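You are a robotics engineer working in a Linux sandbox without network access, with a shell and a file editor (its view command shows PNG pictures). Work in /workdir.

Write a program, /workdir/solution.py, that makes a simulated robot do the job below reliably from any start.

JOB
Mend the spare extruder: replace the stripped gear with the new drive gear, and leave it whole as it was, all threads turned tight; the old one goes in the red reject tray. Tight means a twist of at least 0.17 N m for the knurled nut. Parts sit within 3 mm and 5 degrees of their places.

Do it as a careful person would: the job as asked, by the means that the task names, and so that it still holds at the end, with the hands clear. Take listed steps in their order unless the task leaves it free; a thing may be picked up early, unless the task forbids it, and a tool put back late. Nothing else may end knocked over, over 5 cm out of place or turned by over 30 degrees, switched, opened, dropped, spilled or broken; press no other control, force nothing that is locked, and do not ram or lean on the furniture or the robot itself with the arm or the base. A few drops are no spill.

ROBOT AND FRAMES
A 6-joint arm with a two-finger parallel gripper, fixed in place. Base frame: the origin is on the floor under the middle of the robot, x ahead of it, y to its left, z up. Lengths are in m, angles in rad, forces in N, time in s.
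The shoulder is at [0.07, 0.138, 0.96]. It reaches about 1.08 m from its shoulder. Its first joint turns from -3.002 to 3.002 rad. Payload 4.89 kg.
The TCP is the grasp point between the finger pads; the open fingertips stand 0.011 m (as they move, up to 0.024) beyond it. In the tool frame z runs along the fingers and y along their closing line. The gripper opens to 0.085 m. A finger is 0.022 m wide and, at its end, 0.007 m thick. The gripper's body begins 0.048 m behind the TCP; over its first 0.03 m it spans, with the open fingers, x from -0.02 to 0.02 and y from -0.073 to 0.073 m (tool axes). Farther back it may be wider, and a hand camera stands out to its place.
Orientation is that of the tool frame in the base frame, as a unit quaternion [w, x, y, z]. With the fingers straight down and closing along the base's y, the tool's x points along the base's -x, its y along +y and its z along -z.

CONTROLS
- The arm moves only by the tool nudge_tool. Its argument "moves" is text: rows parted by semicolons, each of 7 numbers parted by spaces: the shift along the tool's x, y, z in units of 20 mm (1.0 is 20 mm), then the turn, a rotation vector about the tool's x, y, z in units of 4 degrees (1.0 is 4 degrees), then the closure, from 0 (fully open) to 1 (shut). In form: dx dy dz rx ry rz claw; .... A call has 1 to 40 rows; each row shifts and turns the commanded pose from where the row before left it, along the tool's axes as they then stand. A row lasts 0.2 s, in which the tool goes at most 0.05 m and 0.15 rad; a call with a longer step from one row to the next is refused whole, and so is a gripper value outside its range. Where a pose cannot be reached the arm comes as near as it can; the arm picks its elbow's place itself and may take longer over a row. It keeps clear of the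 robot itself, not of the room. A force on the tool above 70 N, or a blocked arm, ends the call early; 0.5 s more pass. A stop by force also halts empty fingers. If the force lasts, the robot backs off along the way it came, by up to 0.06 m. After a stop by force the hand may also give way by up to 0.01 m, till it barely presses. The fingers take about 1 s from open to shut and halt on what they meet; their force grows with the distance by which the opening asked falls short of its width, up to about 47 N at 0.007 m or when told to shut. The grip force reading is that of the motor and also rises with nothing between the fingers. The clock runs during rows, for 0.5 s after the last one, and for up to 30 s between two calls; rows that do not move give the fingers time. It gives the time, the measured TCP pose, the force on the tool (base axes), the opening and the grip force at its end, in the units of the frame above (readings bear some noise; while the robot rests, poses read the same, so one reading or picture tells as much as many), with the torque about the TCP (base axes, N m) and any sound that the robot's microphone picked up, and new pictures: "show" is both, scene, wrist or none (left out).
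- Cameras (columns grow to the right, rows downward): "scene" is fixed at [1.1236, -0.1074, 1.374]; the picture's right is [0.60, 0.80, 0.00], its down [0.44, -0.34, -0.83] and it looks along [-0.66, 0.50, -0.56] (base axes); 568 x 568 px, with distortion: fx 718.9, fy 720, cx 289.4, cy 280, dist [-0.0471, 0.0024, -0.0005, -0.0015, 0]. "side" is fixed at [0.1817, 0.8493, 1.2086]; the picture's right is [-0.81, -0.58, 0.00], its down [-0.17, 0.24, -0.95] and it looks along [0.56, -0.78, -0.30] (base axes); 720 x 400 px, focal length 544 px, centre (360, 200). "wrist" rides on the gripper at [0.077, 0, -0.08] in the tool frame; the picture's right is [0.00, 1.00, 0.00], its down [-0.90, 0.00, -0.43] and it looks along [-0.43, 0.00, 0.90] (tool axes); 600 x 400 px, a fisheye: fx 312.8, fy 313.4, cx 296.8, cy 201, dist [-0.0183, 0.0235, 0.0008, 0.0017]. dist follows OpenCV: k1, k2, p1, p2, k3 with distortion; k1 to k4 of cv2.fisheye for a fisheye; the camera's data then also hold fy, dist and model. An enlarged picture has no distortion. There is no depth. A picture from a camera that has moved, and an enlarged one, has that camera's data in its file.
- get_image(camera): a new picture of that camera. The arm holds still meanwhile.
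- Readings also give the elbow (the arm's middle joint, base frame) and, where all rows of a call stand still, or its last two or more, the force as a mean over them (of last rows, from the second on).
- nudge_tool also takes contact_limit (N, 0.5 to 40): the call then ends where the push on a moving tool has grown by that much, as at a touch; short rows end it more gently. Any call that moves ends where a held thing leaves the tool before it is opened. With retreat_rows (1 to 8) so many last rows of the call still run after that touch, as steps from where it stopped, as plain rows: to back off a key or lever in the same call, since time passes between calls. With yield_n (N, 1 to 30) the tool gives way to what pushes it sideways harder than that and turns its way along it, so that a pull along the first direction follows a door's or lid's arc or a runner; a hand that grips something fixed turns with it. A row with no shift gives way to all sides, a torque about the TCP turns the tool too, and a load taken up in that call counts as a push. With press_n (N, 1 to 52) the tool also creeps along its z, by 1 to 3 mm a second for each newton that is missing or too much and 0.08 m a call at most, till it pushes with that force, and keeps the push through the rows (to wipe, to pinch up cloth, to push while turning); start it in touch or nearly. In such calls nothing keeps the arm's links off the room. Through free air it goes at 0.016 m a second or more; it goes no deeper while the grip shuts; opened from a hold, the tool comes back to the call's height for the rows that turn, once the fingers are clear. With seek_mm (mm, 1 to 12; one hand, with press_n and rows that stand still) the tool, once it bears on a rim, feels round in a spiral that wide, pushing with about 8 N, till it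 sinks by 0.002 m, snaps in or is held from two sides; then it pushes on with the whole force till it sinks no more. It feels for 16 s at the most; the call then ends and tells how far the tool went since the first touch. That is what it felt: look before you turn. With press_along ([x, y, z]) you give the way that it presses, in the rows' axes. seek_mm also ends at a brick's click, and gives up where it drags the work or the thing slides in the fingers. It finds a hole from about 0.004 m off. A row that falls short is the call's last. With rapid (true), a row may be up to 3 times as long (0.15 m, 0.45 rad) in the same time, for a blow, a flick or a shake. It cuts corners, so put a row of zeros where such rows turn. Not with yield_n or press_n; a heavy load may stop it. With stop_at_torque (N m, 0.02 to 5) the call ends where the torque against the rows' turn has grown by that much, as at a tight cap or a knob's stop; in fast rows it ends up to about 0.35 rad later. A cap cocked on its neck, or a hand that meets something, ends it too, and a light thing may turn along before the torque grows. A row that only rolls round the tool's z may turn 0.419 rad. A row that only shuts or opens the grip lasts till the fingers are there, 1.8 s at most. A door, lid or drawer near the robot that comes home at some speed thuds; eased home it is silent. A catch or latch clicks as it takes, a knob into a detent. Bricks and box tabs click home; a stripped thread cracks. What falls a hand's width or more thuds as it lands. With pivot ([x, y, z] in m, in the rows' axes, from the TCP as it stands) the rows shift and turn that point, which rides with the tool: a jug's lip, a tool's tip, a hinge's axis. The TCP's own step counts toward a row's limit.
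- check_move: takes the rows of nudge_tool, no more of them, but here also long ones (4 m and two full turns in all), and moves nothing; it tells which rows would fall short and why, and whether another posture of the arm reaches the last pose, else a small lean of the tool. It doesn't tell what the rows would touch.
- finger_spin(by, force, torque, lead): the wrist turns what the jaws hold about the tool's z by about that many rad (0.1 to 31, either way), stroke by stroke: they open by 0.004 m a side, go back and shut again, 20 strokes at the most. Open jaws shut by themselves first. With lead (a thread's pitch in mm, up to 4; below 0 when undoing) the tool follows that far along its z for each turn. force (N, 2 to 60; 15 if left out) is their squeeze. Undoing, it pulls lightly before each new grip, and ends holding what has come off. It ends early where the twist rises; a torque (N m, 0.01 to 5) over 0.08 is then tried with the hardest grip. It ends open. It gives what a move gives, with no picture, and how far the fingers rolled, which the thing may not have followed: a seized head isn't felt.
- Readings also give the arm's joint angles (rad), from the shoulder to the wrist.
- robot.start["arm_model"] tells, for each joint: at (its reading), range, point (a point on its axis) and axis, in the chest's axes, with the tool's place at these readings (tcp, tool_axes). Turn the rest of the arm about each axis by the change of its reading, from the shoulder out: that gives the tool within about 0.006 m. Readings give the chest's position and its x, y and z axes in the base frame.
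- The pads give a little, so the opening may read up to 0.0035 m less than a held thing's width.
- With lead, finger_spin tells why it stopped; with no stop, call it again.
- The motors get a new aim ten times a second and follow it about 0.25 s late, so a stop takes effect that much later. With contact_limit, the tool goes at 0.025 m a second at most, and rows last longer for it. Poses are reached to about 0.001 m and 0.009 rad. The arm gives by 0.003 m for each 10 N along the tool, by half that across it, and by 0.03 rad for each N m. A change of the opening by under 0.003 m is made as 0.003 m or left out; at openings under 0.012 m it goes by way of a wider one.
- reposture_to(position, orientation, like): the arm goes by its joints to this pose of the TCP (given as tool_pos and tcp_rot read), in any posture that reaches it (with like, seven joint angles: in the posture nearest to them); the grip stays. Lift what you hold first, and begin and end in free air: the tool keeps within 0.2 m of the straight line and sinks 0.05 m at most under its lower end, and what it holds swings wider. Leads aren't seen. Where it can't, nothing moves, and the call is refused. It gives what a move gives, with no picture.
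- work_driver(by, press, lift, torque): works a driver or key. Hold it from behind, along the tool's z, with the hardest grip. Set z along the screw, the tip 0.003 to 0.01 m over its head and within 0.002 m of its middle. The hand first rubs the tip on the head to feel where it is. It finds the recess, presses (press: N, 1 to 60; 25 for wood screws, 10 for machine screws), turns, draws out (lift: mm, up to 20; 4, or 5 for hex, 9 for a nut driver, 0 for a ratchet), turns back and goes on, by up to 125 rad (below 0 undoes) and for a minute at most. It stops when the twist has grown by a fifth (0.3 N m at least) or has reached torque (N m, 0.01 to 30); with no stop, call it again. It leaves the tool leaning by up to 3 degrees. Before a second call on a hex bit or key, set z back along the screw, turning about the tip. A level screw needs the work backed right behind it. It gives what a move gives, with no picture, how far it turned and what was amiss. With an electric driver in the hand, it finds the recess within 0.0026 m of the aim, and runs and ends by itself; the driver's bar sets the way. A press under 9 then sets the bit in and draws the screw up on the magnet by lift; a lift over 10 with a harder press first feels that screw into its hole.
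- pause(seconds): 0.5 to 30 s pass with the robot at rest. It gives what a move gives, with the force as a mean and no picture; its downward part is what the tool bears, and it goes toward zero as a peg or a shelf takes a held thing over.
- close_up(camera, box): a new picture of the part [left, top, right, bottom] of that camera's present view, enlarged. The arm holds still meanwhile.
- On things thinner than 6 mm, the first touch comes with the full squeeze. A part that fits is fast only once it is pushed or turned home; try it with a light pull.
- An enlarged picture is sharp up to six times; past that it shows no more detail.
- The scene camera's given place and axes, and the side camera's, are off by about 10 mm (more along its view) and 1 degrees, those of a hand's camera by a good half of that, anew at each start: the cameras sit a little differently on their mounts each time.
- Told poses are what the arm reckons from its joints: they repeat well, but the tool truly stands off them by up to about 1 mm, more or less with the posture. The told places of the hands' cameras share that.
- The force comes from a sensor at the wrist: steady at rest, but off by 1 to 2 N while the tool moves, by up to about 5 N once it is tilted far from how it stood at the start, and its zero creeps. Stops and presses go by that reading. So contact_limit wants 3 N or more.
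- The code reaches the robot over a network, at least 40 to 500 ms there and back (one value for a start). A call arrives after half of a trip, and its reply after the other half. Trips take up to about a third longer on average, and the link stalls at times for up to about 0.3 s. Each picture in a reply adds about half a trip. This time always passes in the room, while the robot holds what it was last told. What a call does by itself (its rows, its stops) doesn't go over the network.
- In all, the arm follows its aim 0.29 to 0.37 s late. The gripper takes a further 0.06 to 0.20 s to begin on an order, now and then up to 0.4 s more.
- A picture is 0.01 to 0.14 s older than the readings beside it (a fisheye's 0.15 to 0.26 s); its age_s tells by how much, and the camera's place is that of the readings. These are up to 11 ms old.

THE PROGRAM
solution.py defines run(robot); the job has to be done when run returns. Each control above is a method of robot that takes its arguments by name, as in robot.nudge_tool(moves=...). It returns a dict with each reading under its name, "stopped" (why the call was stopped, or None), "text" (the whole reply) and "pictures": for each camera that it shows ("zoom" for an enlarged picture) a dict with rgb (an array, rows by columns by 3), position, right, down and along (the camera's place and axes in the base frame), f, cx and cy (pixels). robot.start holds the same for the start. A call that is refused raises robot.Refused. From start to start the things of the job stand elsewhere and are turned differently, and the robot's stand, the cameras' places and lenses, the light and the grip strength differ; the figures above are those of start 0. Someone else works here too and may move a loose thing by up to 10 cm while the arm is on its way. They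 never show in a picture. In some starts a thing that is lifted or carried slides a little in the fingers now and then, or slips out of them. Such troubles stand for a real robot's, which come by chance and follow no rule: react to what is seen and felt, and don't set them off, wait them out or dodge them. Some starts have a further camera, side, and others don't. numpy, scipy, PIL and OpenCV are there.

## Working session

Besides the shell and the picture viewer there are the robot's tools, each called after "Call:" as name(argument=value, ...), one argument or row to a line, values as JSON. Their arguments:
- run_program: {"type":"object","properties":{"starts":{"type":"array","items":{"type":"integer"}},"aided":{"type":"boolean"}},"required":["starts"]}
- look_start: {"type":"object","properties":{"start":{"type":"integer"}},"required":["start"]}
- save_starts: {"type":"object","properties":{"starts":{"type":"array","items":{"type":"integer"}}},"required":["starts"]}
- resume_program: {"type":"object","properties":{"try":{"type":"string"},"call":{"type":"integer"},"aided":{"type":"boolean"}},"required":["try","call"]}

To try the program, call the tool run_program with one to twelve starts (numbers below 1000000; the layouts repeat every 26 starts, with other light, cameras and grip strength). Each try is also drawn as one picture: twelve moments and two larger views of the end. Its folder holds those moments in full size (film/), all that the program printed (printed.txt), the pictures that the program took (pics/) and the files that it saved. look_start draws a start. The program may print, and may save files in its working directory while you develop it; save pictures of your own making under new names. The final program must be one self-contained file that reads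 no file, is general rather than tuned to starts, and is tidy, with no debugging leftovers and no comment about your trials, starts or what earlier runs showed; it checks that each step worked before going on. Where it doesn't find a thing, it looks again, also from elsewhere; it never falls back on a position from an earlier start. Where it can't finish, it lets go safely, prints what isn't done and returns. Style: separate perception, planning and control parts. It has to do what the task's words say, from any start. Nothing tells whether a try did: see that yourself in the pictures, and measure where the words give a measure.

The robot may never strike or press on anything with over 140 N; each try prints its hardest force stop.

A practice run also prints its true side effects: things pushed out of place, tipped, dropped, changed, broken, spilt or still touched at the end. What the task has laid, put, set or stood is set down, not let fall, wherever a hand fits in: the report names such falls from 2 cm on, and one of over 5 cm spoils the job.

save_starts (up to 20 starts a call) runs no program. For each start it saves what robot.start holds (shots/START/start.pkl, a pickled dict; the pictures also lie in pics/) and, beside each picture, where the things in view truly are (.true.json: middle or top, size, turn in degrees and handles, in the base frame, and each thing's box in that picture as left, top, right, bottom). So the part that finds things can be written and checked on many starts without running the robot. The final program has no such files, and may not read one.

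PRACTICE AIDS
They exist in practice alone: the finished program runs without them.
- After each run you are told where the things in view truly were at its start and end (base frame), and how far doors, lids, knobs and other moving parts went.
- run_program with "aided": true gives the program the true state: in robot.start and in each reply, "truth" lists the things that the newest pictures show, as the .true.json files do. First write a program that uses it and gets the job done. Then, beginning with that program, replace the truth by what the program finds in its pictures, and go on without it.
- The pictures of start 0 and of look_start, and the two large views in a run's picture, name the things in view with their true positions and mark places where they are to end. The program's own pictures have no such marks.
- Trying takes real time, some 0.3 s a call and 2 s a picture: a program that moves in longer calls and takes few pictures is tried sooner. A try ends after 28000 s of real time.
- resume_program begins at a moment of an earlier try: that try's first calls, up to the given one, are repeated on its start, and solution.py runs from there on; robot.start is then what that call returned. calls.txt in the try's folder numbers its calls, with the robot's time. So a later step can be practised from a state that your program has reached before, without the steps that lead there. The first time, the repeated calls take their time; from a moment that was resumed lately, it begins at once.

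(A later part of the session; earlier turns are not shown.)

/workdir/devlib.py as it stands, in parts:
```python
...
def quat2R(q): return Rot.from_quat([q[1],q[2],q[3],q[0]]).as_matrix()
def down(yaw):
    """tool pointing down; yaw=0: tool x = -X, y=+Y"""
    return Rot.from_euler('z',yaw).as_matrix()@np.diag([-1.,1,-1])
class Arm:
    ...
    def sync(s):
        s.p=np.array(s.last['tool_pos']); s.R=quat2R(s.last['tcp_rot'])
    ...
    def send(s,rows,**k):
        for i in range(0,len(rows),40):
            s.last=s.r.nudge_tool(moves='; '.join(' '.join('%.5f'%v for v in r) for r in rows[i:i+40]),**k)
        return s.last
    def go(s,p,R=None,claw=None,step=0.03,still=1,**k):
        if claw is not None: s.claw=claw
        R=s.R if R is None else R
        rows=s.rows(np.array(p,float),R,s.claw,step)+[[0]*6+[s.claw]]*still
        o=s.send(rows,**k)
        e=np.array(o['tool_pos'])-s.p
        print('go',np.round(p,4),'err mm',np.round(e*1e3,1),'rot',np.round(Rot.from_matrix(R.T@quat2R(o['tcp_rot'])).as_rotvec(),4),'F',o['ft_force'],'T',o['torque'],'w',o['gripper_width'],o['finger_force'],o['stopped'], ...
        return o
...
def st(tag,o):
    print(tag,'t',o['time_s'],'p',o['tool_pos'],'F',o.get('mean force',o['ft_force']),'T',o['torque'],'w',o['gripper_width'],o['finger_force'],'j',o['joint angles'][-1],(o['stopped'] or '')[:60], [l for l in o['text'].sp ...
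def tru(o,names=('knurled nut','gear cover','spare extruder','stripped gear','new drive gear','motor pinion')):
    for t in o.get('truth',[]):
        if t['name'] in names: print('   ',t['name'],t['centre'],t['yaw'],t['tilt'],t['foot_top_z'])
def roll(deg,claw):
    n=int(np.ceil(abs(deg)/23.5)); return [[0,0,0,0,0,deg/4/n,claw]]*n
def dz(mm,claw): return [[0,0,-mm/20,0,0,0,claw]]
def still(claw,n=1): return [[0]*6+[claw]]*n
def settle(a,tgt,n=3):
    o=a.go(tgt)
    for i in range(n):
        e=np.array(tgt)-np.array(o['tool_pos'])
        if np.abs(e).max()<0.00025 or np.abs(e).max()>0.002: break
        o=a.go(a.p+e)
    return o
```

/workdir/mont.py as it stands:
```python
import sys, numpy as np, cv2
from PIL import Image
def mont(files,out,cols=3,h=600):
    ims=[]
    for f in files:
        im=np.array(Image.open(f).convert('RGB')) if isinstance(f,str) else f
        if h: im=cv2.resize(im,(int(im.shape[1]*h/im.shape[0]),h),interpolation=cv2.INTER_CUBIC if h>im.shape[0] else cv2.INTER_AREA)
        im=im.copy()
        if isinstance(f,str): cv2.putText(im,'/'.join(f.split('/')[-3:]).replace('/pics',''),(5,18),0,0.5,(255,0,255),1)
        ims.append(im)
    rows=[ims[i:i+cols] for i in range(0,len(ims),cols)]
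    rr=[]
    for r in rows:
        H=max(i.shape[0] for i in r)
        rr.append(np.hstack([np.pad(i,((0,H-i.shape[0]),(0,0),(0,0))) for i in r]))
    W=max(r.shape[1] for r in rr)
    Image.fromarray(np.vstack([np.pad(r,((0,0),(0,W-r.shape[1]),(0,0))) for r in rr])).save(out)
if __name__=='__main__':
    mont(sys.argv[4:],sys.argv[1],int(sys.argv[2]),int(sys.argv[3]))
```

View /workdir/v/m.png

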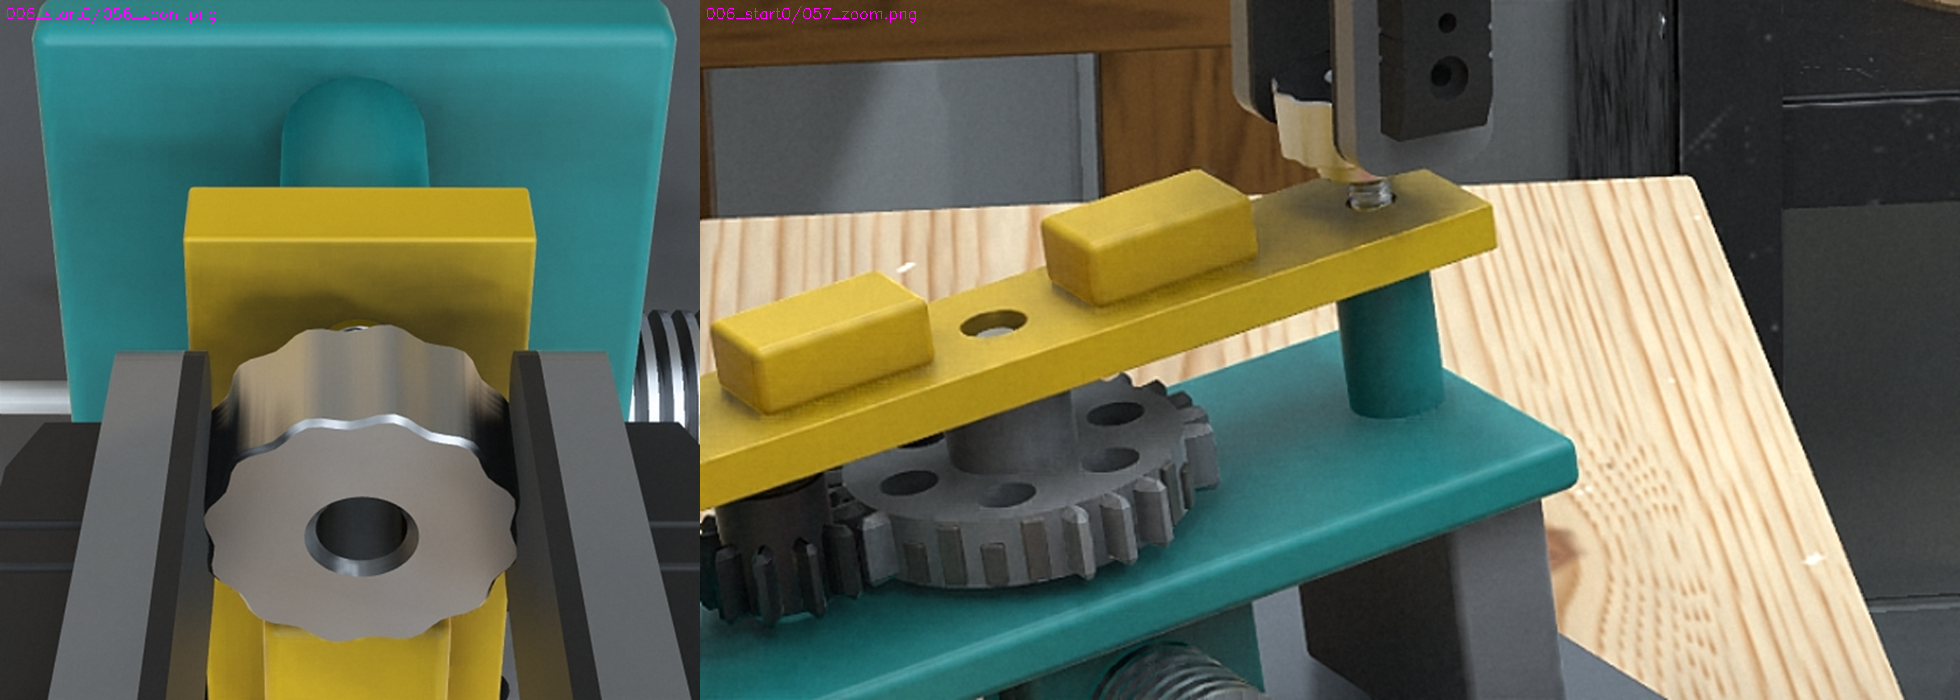

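```bash
cd /workdir; tail -8 runs/006_start0/calls.txt; cat > solution.py <<'E'
import sys; sys.path.insert(0,'/workdir')
from devlib import *
def unscrew(a,robot,k0):
    for k in range(k0,24):
        o=a.send(still(1.0)); st('grip',o)
        o=a.send(roll(-180,1)+dz(0.5,1)+still(1,2)); st('turn%d'%k,o); a.p[2]+=0.0005
        z=o['tool_pos'][2]
        if k>=11:
            o=a.send(dz(2.5,1)+still(1,3),show='wrist'); st('pull',o); tru(o,['knurled nut'])
            if o['tool_pos'][2]-z>0.0014: a.p[2]+=0.0025; break
            o=a.send(dz(-2.5,1))
        o=a.send(still(0.62)+dz(7,0.62)+roll(180,0.62)+dz(-7,0.62)); st('back',o)
    a.R=down(np.radians(70)); a.claw=1
def run(robot):
    a=Arm(robot)
    o=a.send(still(0.62)+dz(7,0.62)+roll(180,0.62)+dz(-7,0.62)); st('back',o)
    a.sync()
    unscrew(a,robot,11)
    o=a.go(a.p+[0,0,0.02],show='wrist',contact_limit=5); tru(o)
    o=robot.close_up(camera='wrist',box=[240,200,360,320])
    o=robot.close_up(camera='side',box=[270,190,340,250])
E
```

```text
36 87.7 s nudge_tool
37 91.0 s nudge_tool
38 92.4 s nudge_tool
39 95.3 s nudge_tool
40 96.9 s nudge_tool
41 98.1 s nudge_tool
42 98.3 s close_up
43 98.5 s close_up
```

Call:
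resume_program(
  try="runs/006_start0",
  call=39,
  aided=true,
)

```text
start 0: the program ran to its end; ended at 107 s after 7 calls; force stops 0; side effects: ex nut1 is still touched; picture: runs/007_start0/film.png
truly, at the start (base frame, m): spare extruder middle [0.771, 0.255, 0.868], turned -110.0 degrees; motor pinion middle [0.786, 0.287, 0.889], turned -92.0 degrees; new drive gear middle [0.64, 0.49, 0.839], turned -1.0 degrees; gear cover middle [0.774, 0.253, 0.91], turned -110.0 degrees; knurled nut middle [0.795, 0.31, 0.916], turned -110.0 degrees; knurled nut middle [0.754, 0.197, 0.916], turned -110.0 degrees; stripped gear middle [0.774, 0.253, 0.89], turned -110.0 degrees; red reject tray top [0.604, 0.357, 0.824], turned -45.0 degrees; red reject tray middle [0.604, 0.357, 0.832], turned -45.0 degrees
truly, at the end (base frame, m): spare extruder middle [0.771, 0.255, 0.868], turned -110.0 degrees; motor pinion middle [0.786, 0.287, 0.889], turned -92.0 degrees; new drive gear middle [0.64, 0.49, 0.839], turned -1.0 degrees; gear cover middle [0.774, 0.253, 0.91], turned -110.0 degrees; knurled nut middle [0.794, 0.31, 0.916], turned -110.0 degrees; knurled nut middle [0.754, 0.197, 0.945], turned -106.0 degrees; stripped gear middle [0.774, 0.253, 0.89], turned -110.0 degrees; red reject tray top [0.604, 0.357, 0.824], turned -45.0 degrees; red reject tray middle [0.604, 0.357, 0.832], turned -45.0 degrees; parts board middle [0.687, 0.475, 0.829], turned -38.0 degrees; printer plug middle [0.967, 0.459, 0.867], turned -45.0 degrees; lamp plug middle [1.048, 0.377, 0.867], turned -45.0 degrees; dryer plug middle [0.886, 0.54, 0.867], turned -45.0 degrees; lamp head middle [1.134, 0.131, 0.977], turned to -0.0 degrees (shut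 0.0, open 60.0); alcohol spray bottle middle [0.728, 0.615, 0.932], turned -31.0 degrees; spray bottle trigger middle [0.702, 0.631, 1.0], turned to -0.0 degrees (shut 0.0, open 20.0)
truly, parts that move: lamp head turns from 0 (shut) to 60 (open) degrees: -0 at the start, -0 to -0 on the way, -0 at the end; spray bottle trigger turns from 0 (shut) to 20 (open) degrees: -0 at the start, -0 to -0 on the way, -0 at the end
back t 98.5 p [0.754, 0.1967, 0.9425] F [0.0, -0.2, 0.3] T [0.02, 0.01, 0.0] w 0.0328 0.1 j 2.012  []
grip t 100.0 p [0.7539, 0.1968, 0.9428] F [-0.37, -0.03, 0.58] T [0.03, -0.05, 0.01] w 0.0239 46.7 j 2.011  []
turn11 t 103.0 p [0.7539, 0.1967, 0.9434] F [-1.29, -1.99, 0.64] T [-0.04, 0.08, -0.01] w 0.0239 46.8 j -1.131  []
pull t 104.6 p [0.7537, 0.1968, 0.946] F [0.08, -0.24, -0.2] T [0.06, 0.06, 0.0] w 0.0239 46.6 j -1.131  []
    knurled nut [0.794, 0.31, 0.916] -110.0 0 [0.909, 0.923]
    knurled nut [0.754, 0.197, 0.925] -106.0 0 [0.918, 0.932]
go [0.754  0.1967 0.9655] err mm [-0.5  0.1  0.8] rot [ 0.0021  0.0039 -0.0009] F [0.0, -0.3, -0.3] T [0.03, 0.01, -0.02] w 0.0239 46.9 None t 106.4
    spare extruder [0.771, 0.255, 0.868] -110.0 0 [0.82, 0.917]
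    motor pinion [0.786, 0.287, 0.889] -92.0 0 [0.88, 0.898]
    new drive gear [0.64, 0.49, 0.839] -1.0 0 [0.829, 0.85]
    gear cover [0.774, 0.253, 0.91] -110.0 0 [0.902, 0.919]
    knurled nut [0.794, 0.31, 0.916] -110.0 0 [0.909, 0.923]
    knurled nut [0.753, 0.197, 0.945] -106.0 0 [0.938, 0.952]
    stripped gear [0.774, 0.253, 0.89] -110.0 0 [0.88, 0.901]
```

```bash
cd /workdir; R=$(ls -d runs/* | tail -1); cut -c1-200 $R/printed.txt | grep -v '^time_s'; python3 mont.py v/m.png 2 700 $(ls $R/pics/*zoom.png)
```

```text
back t 98.5 p [0.754, 0.1967, 0.9425] F [0.0, -0.2, 0.3] T [0.02, 0.01, 0.0] w 0.0328 0.1 j 2.012  []
grip t 100.0 p [0.7539, 0.1968, 0.9428] F [-0.37, -0.03, 0.58] T [0.03, -0.05, 0.01] w 0.0239 46.7 j 2.011  []
turn11 t 103.0 p [0.7539, 0.1967, 0.9434] F [-1.29, -1.99, 0.64] T [-0.04, 0.08, -0.01] w 0.0239 46.8 j -1.131  []
pull t 104.6 p [0.7537, 0.1968, 0.946] F [0.08, -0.24, -0.2] T [0.06, 0.06, 0.0] w 0.0239 46.6 j -1.131  []
    knurled nut [0.794, 0.31, 0.916] -110.0 0 [0.909, 0.923]
    knurled nut [0.754, 0.197, 0.925] -106.0 0 [0.918, 0.932]
go [0.754  0.1967 0.9655] err mm [-0.5  0.1  0.8] rot [ 0.0021  0.0039 -0.0009] F [0.0, -0.3, -0.3] T [0.03, 0.01, -0.02] w 0.0239 46.9 None t 106.4
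    spare extruder [0.771, 0.255, 0.868] -110.0 0 [0.82, 0.917]
    motor pinion [0.786, 0.287, 0.889] -92.0 0 [0.88, 0.898]
    new drive gear [0.64, 0.49, 0.839] -1.0 0 [0.829, 0.85]
    gear cover [0.774, 0.253, 0.91] -110.0 0 [0.902, 0.919]
    knurled nut [0.794, 0.31, 0.916] -110.0 0 [0.909, 0.923]
    knurled nut [0.753, 0.197, 0.945] -106.0 0 [0.938, 0.952]
    stripped gear [0.774, 0.253, 0.89] -110.0 0 [0.88, 0.901]
```

View /workdir/v/m.png

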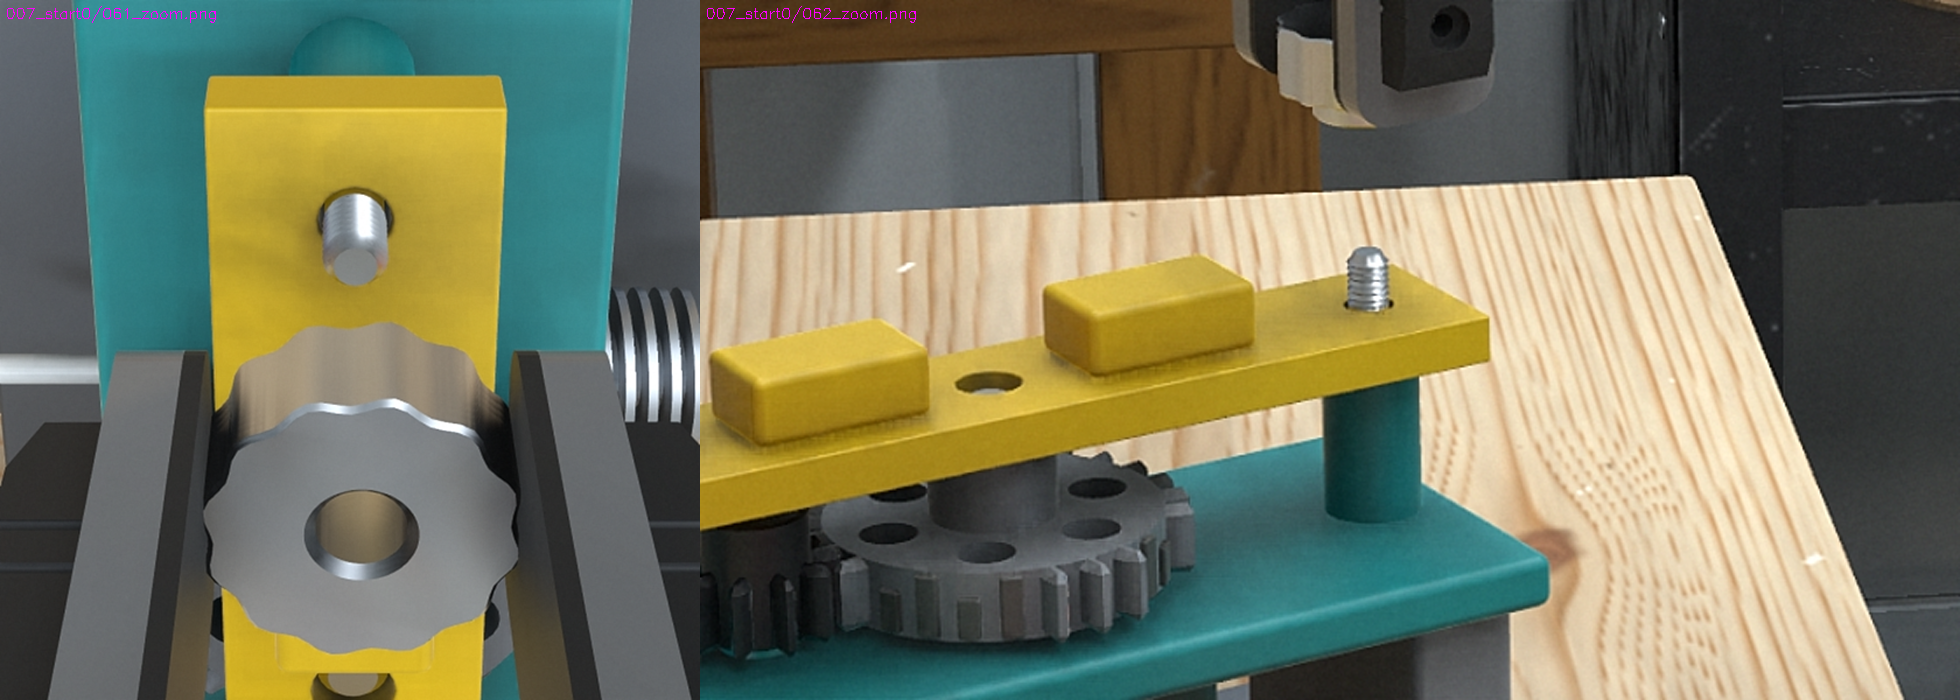

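```bash
cd /workdir; tail -8 runs/007_start0/calls.txt; cat > solution.py <<'E'
import sys; sys.path.insert(0,'/workdir')
from devlib import *
def run(robot):
    a=Arm(robot); a.claw=1; a.R=down(np.radians(70)); a.p=np.array([0.754,0.1967,0.9655])
    P=np.array([0.7537+0.001,0.1968+0.0007,0.9434])
    settle(a,P+[0,0,0.005])
    for i in range(8):
        o=a.send(dz(-1,1)+still(1,2)); st('down',o)
        if o['mean force'][2]>3: break
    o=robot.get_image(camera='wrist'); tru(o,['knurled nut'])
    for k in range(14):
        if k: o=a.send(still(1.0)); st('grip',o)
        o=a.send(roll(180,1) if k<10 else [[0,0,0,0,0,1,1]]*40,stop_at_torque=0.1); st('turn%d'%k,o)
        if o['stopped']:
            print(o['text'])
            break
        o=a.send(dz(-0.5,1)+still(1,2)); st('   ',o)
        if k<3:
            o=a.send(dz(4,1)+still(1,3),show='wrist'); st('pull',o); tru(o,['knurled nut'])
            o=a.send(dz(-4,1))
        o=a.send(still(0.62)+dz(7,0.62)+roll(-180 if k<10 else -160,0.62)+dz(-7,0.62)); st('back',o)
    o=robot.get_image(camera='wrist'); tru(o,['knurled nut','spare extruder'])
    for j in range(14):
        o=a.send([[0,0,0,0,0,0.5,1]]+still(1,2)); st('tight',o)
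        if abs(o['torque'][2])>0.45: break
    o=robot.get_image(camera='wrist'); tru(o,['knurled nut','spare extruder'])
E
```

```text
39 95.3 s nudge_tool
40 98.5 s nudge_tool
41 100.0 s nudge_tool
42 103.0 s nudge_tool
43 104.6 s nudge_tool
44 106.4 s nudge_tool
45 106.6 s close_up
46 106.8 s close_up
```

Call:
resume_program(
  try="runs/007_start0",
  call=44,
  aided=true,
)

```text
start 0: the program ran to its end; ended at 223 s after 68 calls; force stops 0; side effects: ex nut1 is still touched; ex cover is still touched; picture: runs/008_start0/film.png
truly, at the start (base frame, m): spare extruder middle [0.771, 0.255, 0.868], turned -110.0 degrees; motor pinion middle [0.786, 0.287, 0.889], turned -92.0 degrees; new drive gear middle [0.64, 0.49, 0.839], turned -1.0 degrees; gear cover middle [0.774, 0.253, 0.91], turned -110.0 degrees; knurled nut middle [0.795, 0.31, 0.916], turned -110.0 degrees; knurled nut middle [0.754, 0.197, 0.916], turned -110.0 degrees; stripped gear middle [0.774, 0.253, 0.89], turned -110.0 degrees; red reject tray top [0.604, 0.357, 0.824], turned -45.0 degrees; red reject tray middle [0.604, 0.357, 0.832], turned -45.0 degrees
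truly, at the end (base frame, m): spare extruder middle [0.771, 0.255, 0.868], turned -110.0 degrees; motor pinion middle [0.786, 0.288, 0.889], turned -92.0 degrees; new drive gear middle [0.64, 0.49, 0.839], turned -1.0 degrees; gear cover middle [0.774, 0.254, 0.91], turned -110.0 degrees; knurled nut middle [0.795, 0.31, 0.916], turned -110.0 degrees; knurled nut middle [0.753, 0.198, 0.918], turned 174.0 degrees; stripped gear middle [0.774, 0.254, 0.89], turned -110.0 degrees; red reject tray top [0.604, 0.357, 0.824], turned -45.0 degrees; red reject tray middle [0.604, 0.357, 0.832], turned -45.0 degrees; parts board middle [0.687, 0.475, 0.829], turned -38.0 degrees; printer plug middle [0.967, 0.459, 0.867], turned -45.0 degrees; lamp plug middle [1.048, 0.377, 0.867], turned -45.0 degrees; dryer plug middle [0.886, 0.54, 0.867], turned -45.0 degrees; lamp head middle [1.134, 0.131, 0.977], turned to -0.0 degrees (shut 0.0, open 60.0); alcohol spray bottle middle [0.728, 0.615, 0.932], turned -31.0 degrees; spray bottle trigger middle [0.702, 0.631, 1.0], turned to -0.0 degrees (shut 0.0, open 20.0)
truly, parts that move: lamp head turns from 0 (shut) to 60 (open) degrees: -0 at the start, -0 to -0 on the way, -0 at the end; spray bottle trigger turns from 0 (shut) to 20 (open) degrees: -0 at the start, -0 to -0 on the way, -0 at the end
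e grew by the amount asked; the c []
time_s: 203.0
tool_pos: [0.7535, 0.1974, 0.9368]
tcp_rot: [0.0, -0.104, 0.995, 0.003]
ft_force: [-3.1, 2.1, 0.5]
torque: [0.02, 0.05, 0.05]
gripper_width: 0.0237
finger_force: 47.5
joint angles: [0.087, 0.599, 0.0, 1.316, 1.913, 1.564, -0.12]
elbow: [0.2981, 0.028, 1.311]
joints allow a turn about the tool's z of: [3.142, -2.793]
chest position: [-0.0, 0.0001, 0.96]
chest axes: [[1.0, 0.0001, 0.0001], [-0.0001, 1.0, 0.0], [-0.0001, 0.0, 1.0]]
stopped in row 5: the torque grew by the amount asked; the commanded pose is now the measured one
    spare extruder [0.771, 0.255, 0.868] -110.0 0 [0.82, 0.917]
    knurled nut [0.795, 0.31, 0.916] -110.0 0 [0.909, 0.923]
    knurled nut [0.753, 0.198, 0.918] -159.0 0 [0.911, 0.925]
tight t 204.6 p [0.7536, 0.1974, 0.9368] F [-3.26, 1.22, 2.38] T [0.04, 0.01, 0.02] w 0.0237 47.1 j -0.129  []
tight t 205.9 p [0.7536, 0.1974, 0.9368] F [-3.27, 1.22, 2.22] T [0.08, 0.08, 0.01] w 0.0237 46.5 j -0.093  []
tight t 207.2 p [0.7535, 0.1974, 0.9368] F [-2.91, 0.95, 2.28] T [0.0, 0.04, 0.05] w 0.0237 46.5 j -0.059  []
tight t 208.6 p [0.7536, 0.1973, 0.9368] F [-3.11, 1.11, 2.37] T [0.14, 0.07, 0.02] w 0.0237 47.0 j -0.026  []
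tight t 210.0 p [0.7537, 0.1974, 0.9368] F [-3.31, 0.67, 2.31] T [0.25, 0.06, 0.06] w 0.0237 46.9 j 0.012  []
tight t 211.5 p [0.7536, 0.1973, 0.9368] F [-3.16, 0.95, 2.67] T [0.09, 0.14, 0.05] w 0.0237 47.2 j 0.042  []
tight t 212.8 p [0.7536, 0.1974, 0.9368] F [-3.38, 1.02, 2.23] T [0.12, 0.07, 0.07] w 0.0237 46.2 j 0.084  []
tight t 214.2 p [0.7536, 0.1973, 0.9368] F [-3.31, 1.16, 2.25] T [0.03, -0.02, 0.08] w 0.0237 46.9 j 0.112  []
tight t 215.6 p [0.7536, 0.1973, 0.9368] F [-3.28, 1.06, 2.46] T [0.01, 0.01, 0.08] w 0.0237 46.9 j 0.147  []
tight t 216.9 p [0.7537, 0.1973, 0.9368] F [-3.08, 1.11, 2.43] T [-0.06, 0.08, 0.11] w 0.0237 47.2 j 0.185  []
tight t 218.3 p [0.7537, 0.1973, 0.9368] F [-3.4, 1.39, 2.27] T [-0.07, 0.05, 0.09] w 0.0237 46.8 j 0.223  []
tight t 219.7 p [0.7537, 0.1973, 0.9368] F [-3.45, 1.18, 2.41] T [-0.03, 0.01, 0.12] w 0.0237 46.3 j 0.25  []
tight t 221.0 p [0.7536, 0.1973, 0.9368] F [-3.22, 0.68, 2.54] T [0.17, 0.08, 0.05] w 0.0237 47.0 j 0.288  []
tight t 222.3 p [0.7536, 0.1973, 0.9368] F [-3.21, 0.77, 2.38] T [0.08, 0.16, 0.05] w 0.0237 47.3 j 0.325  []
    spare extruder [0.771, 0.255, 0.868] -110.0 0 [0.82, 0.917]
    knurled nut [0.795, 0.31, 0.916] -110.0 0 [0.909, 0.923]
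    knurled nut [0.753, 0.198, 0.918] 174.0 0 [0.911, 0.925]
```

```bash
cd /workdir; R=$(ls -d runs/* | tail -1); cut -c1-200 $R/printed.txt | grep -v '^time_s'
```

```text
go [0.7547 0.1975 0.9484] err mm [-0.2  0.2  0.8] rot [ 0.0021  0.0039 -0.0009] F [-0.6, 0.2, -0.2] T [-0.03, -0.07, 0.01] w 0.0239 47.0 None t 107.6
go [0.7549 0.1973 0.9476] err mm [-0.6  0.5  0.5] rot [ 0.0021  0.0039 -0.0009] F [0.1, 0.0, -0.3] T [0.0, 0.01, 0.01] w 0.0239 46.7 None t 108.8
go [0.7553 0.197  0.9479] err mm [-0.2 -0.1  0.3] rot [ 0.0021  0.0039 -0.0009] F [-0.5, -0.1, 0.4] T [0.02, -0.06, 0.01] w 0.0239 47.0 None t 110.0
go [0.7549 0.1976 0.9481] err mm [-0.6 -0.1  0.9] rot [ 0.0021  0.0039 -0.0009] F [-0.1, 0.1, 0.0] T [0.0, -0.02, 0.0] w 0.0239 46.7 None t 111.1
down t 112.5 p [0.7544, 0.1977, 0.9479] F [-0.16, 0.01, 0.07] T [0.02, -0.01, 0.01] w 0.0239 46.5 j -1.129  []
down t 113.8 p [0.7544, 0.1977, 0.9471] F [-0.18, 0.12, 0.12] T [0.02, -0.04, 0.01] w 0.0239 46.9 j -1.129  []
down t 115.2 p [0.7543, 0.1978, 0.9458] F [-0.01, -0.1, 0.16] T [-0.01, -0.04, 0.02] w 0.0239 46.6 j -1.129  []
down t 116.6 p [0.7543, 0.1976, 0.9449] F [-0.38, -0.81, 0.25] T [-0.01, 0.0, 0.01] w 0.0239 46.9 j -1.129  []
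down t 117.9 p [0.7543, 0.1971, 0.9432] F [-2.46, -3.12, 0.37] T [-0.11, 0.11, 0.0] w 0.0239 46.7 j -1.129  []
down t 119.3 p [0.7543, 0.1971, 0.9432] F [-1.83, -2.77, 0.83] T [-0.06, 0.2, -0.01] w 0.0239 46.9 j -1.131  []
down t 120.6 p [0.7543, 0.1971, 0.9432] F [-2.32, -2.69, 2.82] T [-0.05, 0.19, -0.02] w 0.0239 46.8 j -1.131  []
down t 122.0 p [0.7543, 0.1971, 0.9432] F [-2.81, -2.67, 4.79] T [-0.04, 0.18, -0.01] w 0.0239 47.1 j -1.131  []
    knurled nut [0.795, 0.31, 0.916] -110.0 0 [0.909, 0.923]
    knurled nut [0.754, 0.197, 0.922] -105.0 0 [0.915, 0.929]
turn0 t 124.9 p [0.754, 0.1964, 0.9427] F [-3.7, -6.1, 4.2] T [-0.1, -0.04, 0.05] w 0.0239 46.6 j 2.014  []
    t 126.2 p [0.754, 0.1964, 0.9428] F [-3.05, -5.77, 4.5] T [-0.12, 0.09, 0.01] w 0.0239 46.2 j 2.014  []
pull t 127.9 p [0.754, 0.1964, 0.9428] F [-4.31, -4.51, -0.86] T [-0.13, -0.04, 0.01] w 0.0239 46.7 j 2.016  []
    knurled nut [0.795, 0.31, 0.916] -110.0 0 [0.909, 0.923]
    knurled nut [0.754, 0.197, 0.921] 75.0 0 [0.914, 0.928]
back t 132.5 p [0.755, 0.1979, 0.9399] F [-0.1, 0.0, 0.1] T [0.0, -0.01, 0.02] w 0.0328 0.0 j -1.127  []
grip t 134.0 p [0.7546, 0.1981, 0.94] F [-1.17, 0.52, 0.44] T [-0.04, 0.07, 0.04] w 0.0237 46.9 j -1.127  []
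turn1 t 136.4 p [0.7537, 0.1956, 0.9396] F [-4.4, -7.1, 0.4] T [-0.11, -0.01, 0.03] w 0.0237 46.9 j 2.019  []
    t 137.8 p [0.7537, 0.1957, 0.9396] F [-3.77, -7.48, 0.99] T [-0.09, 0.08, -0.01] w 0.0237 47.4 j 2.021  []
pull t 139.3 p [0.7539, 0.196, 0.9403] F [-1.77, -5.88, -5.67] T [-0.19, 0.11, -0.03] w 0.0237 47.2 j 2.023  []
    knurled nut [0.795, 0.31, 0.916] -110.0 0 [0.909, 0.923]
    knurled nut [0.754, 0.198, 0.922] -105.0 0 [0.915, 0.929]
back t 143.9 p [0.755, 0.1983, 0.9396] F [0.4, 0.0, 0.2] T [0.0, 0.06, 0.01] w 0.0325 0.0 j -1.131  []
grip t 145.2 p [0.7549, 0.1984, 0.9397] F [-0.22, 0.07, 0.53] T [0.03, -0.02, 0.01] w 0.0239 46.9 j -1.129  []
turn2 t 147.7 p [0.7537, 0.1955, 0.9392] F [-3.7, -7.3, 0.7] T [-0.13, 0.12, 0.02] w 0.0237 46.6 j 2.018  []
    t 149.2 p [0.7536, 0.1955, 0.9392] F [-3.25, -7.7, 0.94] T [-0.08, 0.15, -0.01] w 0.0237 46.9 j 2.019  []
pull t 150.8 p [0.7536, 0.1959, 0.9399] F [-1.35, -6.29, -5.48] T [-0.14, 0.12, 0.03] w 0.0237 46.8 j 2.021  []
    knurled nut [0.795, 0.31, 0.916] -110.0 0 [0.909, 0.923]
    knurled nut [0.754, 0.198, 0.921] 75.0 0 [0.914, 0.928]
back t 155.6 p [0.7546, 0.198, 0.9392] F [0.1, -0.4, 0.4] T [0.04, 0.01, 0.01] w 0.0325 0.1 j -1.129  []
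grip t 157.1 p [0.7545, 0.198, 0.9394] F [-0.45, -0.08, 0.5] T [0.03, 0.01, 0.01] w 0.0239 46.7 j -1.129  []
turn3 t 159.5 p [0.7537, 0.1956, 0.9389] F [-4.1, -5.7, 0.6] T [-0.15, -0.19, 0.03] w 0.0239 47.2 j 2.012  []
    t 160.8 p [0.7537, 0.1958, 0.9389] F [-3.75, -7.66, 0.88] T [-0.09, 0.0, -0.02] w 0.0239 46.2 j 2.021  []
back t 164.4 p [0.7547, 0.1978, 0.9386] F [0.0, 0.1, 0.3] T [-0.01, 0.0, 0.0] w 0.0325 0.0 j -1.131  []
grip t 165.8 p [0.7545, 0.1978, 0.9388] F [-0.62, 0.07, 0.45] T [-0.01, -0.01, 0.01] w 0.0239 46.8 j -1.131  []
turn4 t 168.1 p [0.7539, 0.196, 0.9383] F [-2.4, -5.4, 0.1] T [-0.04, -0.01, 0.04] w 0.0239 47.4 j 2.014  []
    t 169.5 p [0.7539, 0.1961, 0.9382] F [-4.4, -4.4, 0.75] T [-0.15, -0.05, 0.02] w 0.0239 47.0 j 2.016  []
back t 173.2 p [0.755, 0.1978, 0.9382] F [-0.1, -0.3, 0.6] T [0.04, -0.01, 0.0] w 0.0325 0.0 j -1.131  []
grip t 174.6 p [0.7546, 0.198, 0.9383] F [-1.11, -0.05, 0.77] T [0.05, 0.07, 0.01] w 0.0239 46.7 j -1.131  []
turn5 t 176.9 p [0.7539, 0.1958, 0.9378] F [-3.5, -5.3, 0.6] T [-0.07, -0.02, 0.03] w 0.0239 46.8 j 2.018  []
    t 178.3 p [0.7539, 0.1958, 0.9378] F [-3.44, -5.26, 0.77] T [-0.04, 0.05, -0.02] w 0.0239 46.9 j 2.019  []
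back t 182.1 p [0.7549, 0.1979, 0.9378] F [0.0, 0.4, 0.5] T [-0.06, 0.01, 0.01] w 0.0325 0.0 j -1.131  []
grip t 183.6 p [0.7547, 0.198, 0.9379] F [-0.67, 0.23, 0.53] T [-0.01, 0.0, 0.02] w 0.0239 46.7 j -1.129  []
turn6 t 186.0 p [0.7537, 0.196, 0.9375] F [-2.0, -5.7, 0.6] T [-0.03, 0.05, 0.02] w 0.0239 47.0 j 2.018  []
    t 187.3 p [0.7537, 0.1961, 0.9375] F [-2.58, -5.57, 0.69] T [-0.12, -0.16, -0.01] w 0.0239 46.7 j 2.019  []
back t 191.1 p [0.7551, 0.1978, 0.9373] F [0.0, 0.0, 0.1] T [-0.01, 0.0, 0.0] w 0.0328 0.1 j -1.131  []
grip t 192.6 p [0.7546, 0.1982, 0.9375] F [-0.49, 0.05, 0.53] T [0.07, 0.01, 0.01] w 0.0239 46.7 j -1.129  []
turn7 t 195.0 p [0.7536, 0.196, 0.9373] F [-3.1, -5.4, 1.1] T [-0.02, -0.06, 0.02] w 0.0239 47.0 j 2.016  []
    t 196.3 p [0.7536, 0.1961, 0.9373] F [-2.71, -5.34, 0.68] T [-0.1, -0.14, 0.0] w 0.0239 47.4 j 2.019  []
back t 200.1 p [0.7552, 0.1976, 0.9367] F [0.3, 0.1, 0.3] T [0.0, 0.05, 0.01] w 0.0328 0.1 j -1.126  []
grip t 201.5 p [0.7547, 0.1975, 0.9367] F [-1.44, 0.02, 0.62] T [0.02, -0.01, 0.0] w 0.0239 46.8 j -1.127  []
turn8 t 203.0 p [0.7535, 0.1974, 0.9368] F [-3.1, 2.1, 0.5] T [0.02, 0.05, 0.05] w 0.0237 47.5 j -0.12 stopped in row 5: the torque grew by the amount asked; the c []
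tool_pos: [0.7535, 0.1974, 0.9368]
tcp_rot: [0.0, -0.104, 0.995, 0.003]
ft_force: [-3.1, 2.1, 0.5]
torque: [0.02, 0.05, 0.05]
gripper_width: 0.0237
finger_force: 47.5
joint angles: [0.087, 0.599, 0.0, 1.316, 1.913, 1.564, -0.12]
elbow: [0.2981, 0.028, 1.311]
joints allow a turn about the tool's z of: [3.142, -2.793]
chest position: [-0.0, 0.0001, 0.96]
chest axes: [[1.0, 0.0001, 0.0001], [-0.0001, 1.0, 0.0], [-0.0001, 0.0, 1.0]]
stopped in row 5: the torque grew by the amount asked; the commanded pose is now the measured one
    spare extruder [0.771, 0.255, 0.868] -110.0 0 [0.82, 0.917]
    knurled nut [0.795, 0.31, 0.916] -110.0 0 [0.909, 0.923]
    knurled nut [0.753, 0.198, 0.918] -159.0 0 [0.911, 0.925]
tight t 204.6 p [0.7536, 0.1974, 0.9368] F [-3.26, 1.22, 2.38] T [0.04, 0.01, 0.02] w 0.0237 47.1 j -0.129  []
tight t 205.9 p [0.7536, 0.1974, 0.9368] F [-3.27, 1.22, 2.22] T [0.08, 0.08, 0.01] w 0.0237 46.5 j -0.093  []
tight t 207.2 p [0.7535, 0.1974, 0.9368] F [-2.91, 0.95, 2.28] T [0.0, 0.04, 0.05] w 0.0237 46.5 j -0.059  []
tight t 208.6 p [0.7536, 0.1973, 0.9368] F [-3.11, 1.11, 2.37] T [0.14, 0.07, 0.02] w 0.0237 47.0 j -0.026  []
tight t 210.0 p [0.7537, 0.1974, 0.9368] F [-3.31, 0.67, 2.31] T [0.25, 0.06, 0.06] w 0.0237 46.9 j 0.012  []
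tight t 211.5 p [0.7536, 0.1973, 0.9368] F [-3.16, 0.95, 2.67] T [0.09, 0.14, 0.05] w 0.0237 47.2 j 0.042  []
tight t 212.8 p [0.7536, 0.1974, 0.9368] F [-3.38, 1.02, 2.23] T [0.12, 0.07, 0.07] w 0.0237 46.2 j 0.084  []
tight t 214.2 p [0.7536, 0.1973, 0.9368] F [-3.31, 1.16, 2.25] T [0.03, -0.02, 0.08] w 0.0237 46.9 j 0.112  []
tight t 215.6 p [0.7536, 0.1973, 0.9368] F [-3.28, 1.06, 2.46] T [0.01, 0.01, 0.08] w 0.0237 46.9 j 0.147  []
tight t 216.9 p [0.7537, 0.1973, 0.9368] F [-3.08, 1.11, 2.43] T [-0.06, 0.08, 0.11] w 0.0237 47.2 j 0.185  []
tight t 218.3 p [0.7537, 0.1973, 0.9368] F [-3.4, 1.39, 2.27] T [-0.07, 0.05, 0.09] w 0.0237 46.8 j 0.223  []
tight t 219.7 p [0.7537, 0.1973, 0.9368] F [-3.45, 1.18, 2.41] T [-0.03, 0.01, 0.12] w 0.0237 46.3 j 0.25  []
tight t 221.0 p [0.7536, 0.1973, 0.9368] F [-3.22, 0.68, 2.54] T [0.17, 0.08, 0.05] w 0.0237 47.0 j 0.288  []
tight t 222.3 p [0.7536, 0.1973, 0.9368] F [-3.21, 0.77, 2.38] T [0.08, 0.16, 0.05] w 0.0237 47.3 j 0.325  []
    spare extruder [0.771, 0.255, 0.868] -110.0 0 [0.82, 0.917]
    knurled nut [0.795, 0.31, 0.916] -110.0 0 [0.909, 0.923]
    knurled nut [0.753, 0.198, 0.918] 174.0 0 [0.911, 0.925]
```

```bash
cd /workdir; cat > /tmp/c.py <<'E'
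import pickle, json, numpy as np
from devlib import *
np.set_printoptions(precision=4,suppress=True,linewidth=200)
for i in range(26):
    s=pickle.load(open(f'shots/{i}/start.pkl','rb'))
    R=quat2R(s['tcp_rot']); p=np.array(s['tool_pos']); w=s['pictures']['wrist']
    print(i,R.T@(w['position']-p),R.T@w['along'],R.T@w['right'],w['f'],w['cx'],w['cy'],w['rgb'].shape,w.get('model'),w.get('dist'), s['pictures']['scene'].get('model'))
E
PYTHONPATH=. python3 /tmp/c.py
```

```text
Traceback (most recent call last):
  File "/tmp/c.py", line 2, in <module>
    from devlib import *
  File "/workdir/devlib.py", line 1, in <module>
    import numpy as np, cv2, pickle
ModuleNotFoundError: No module named 'cv2'
```

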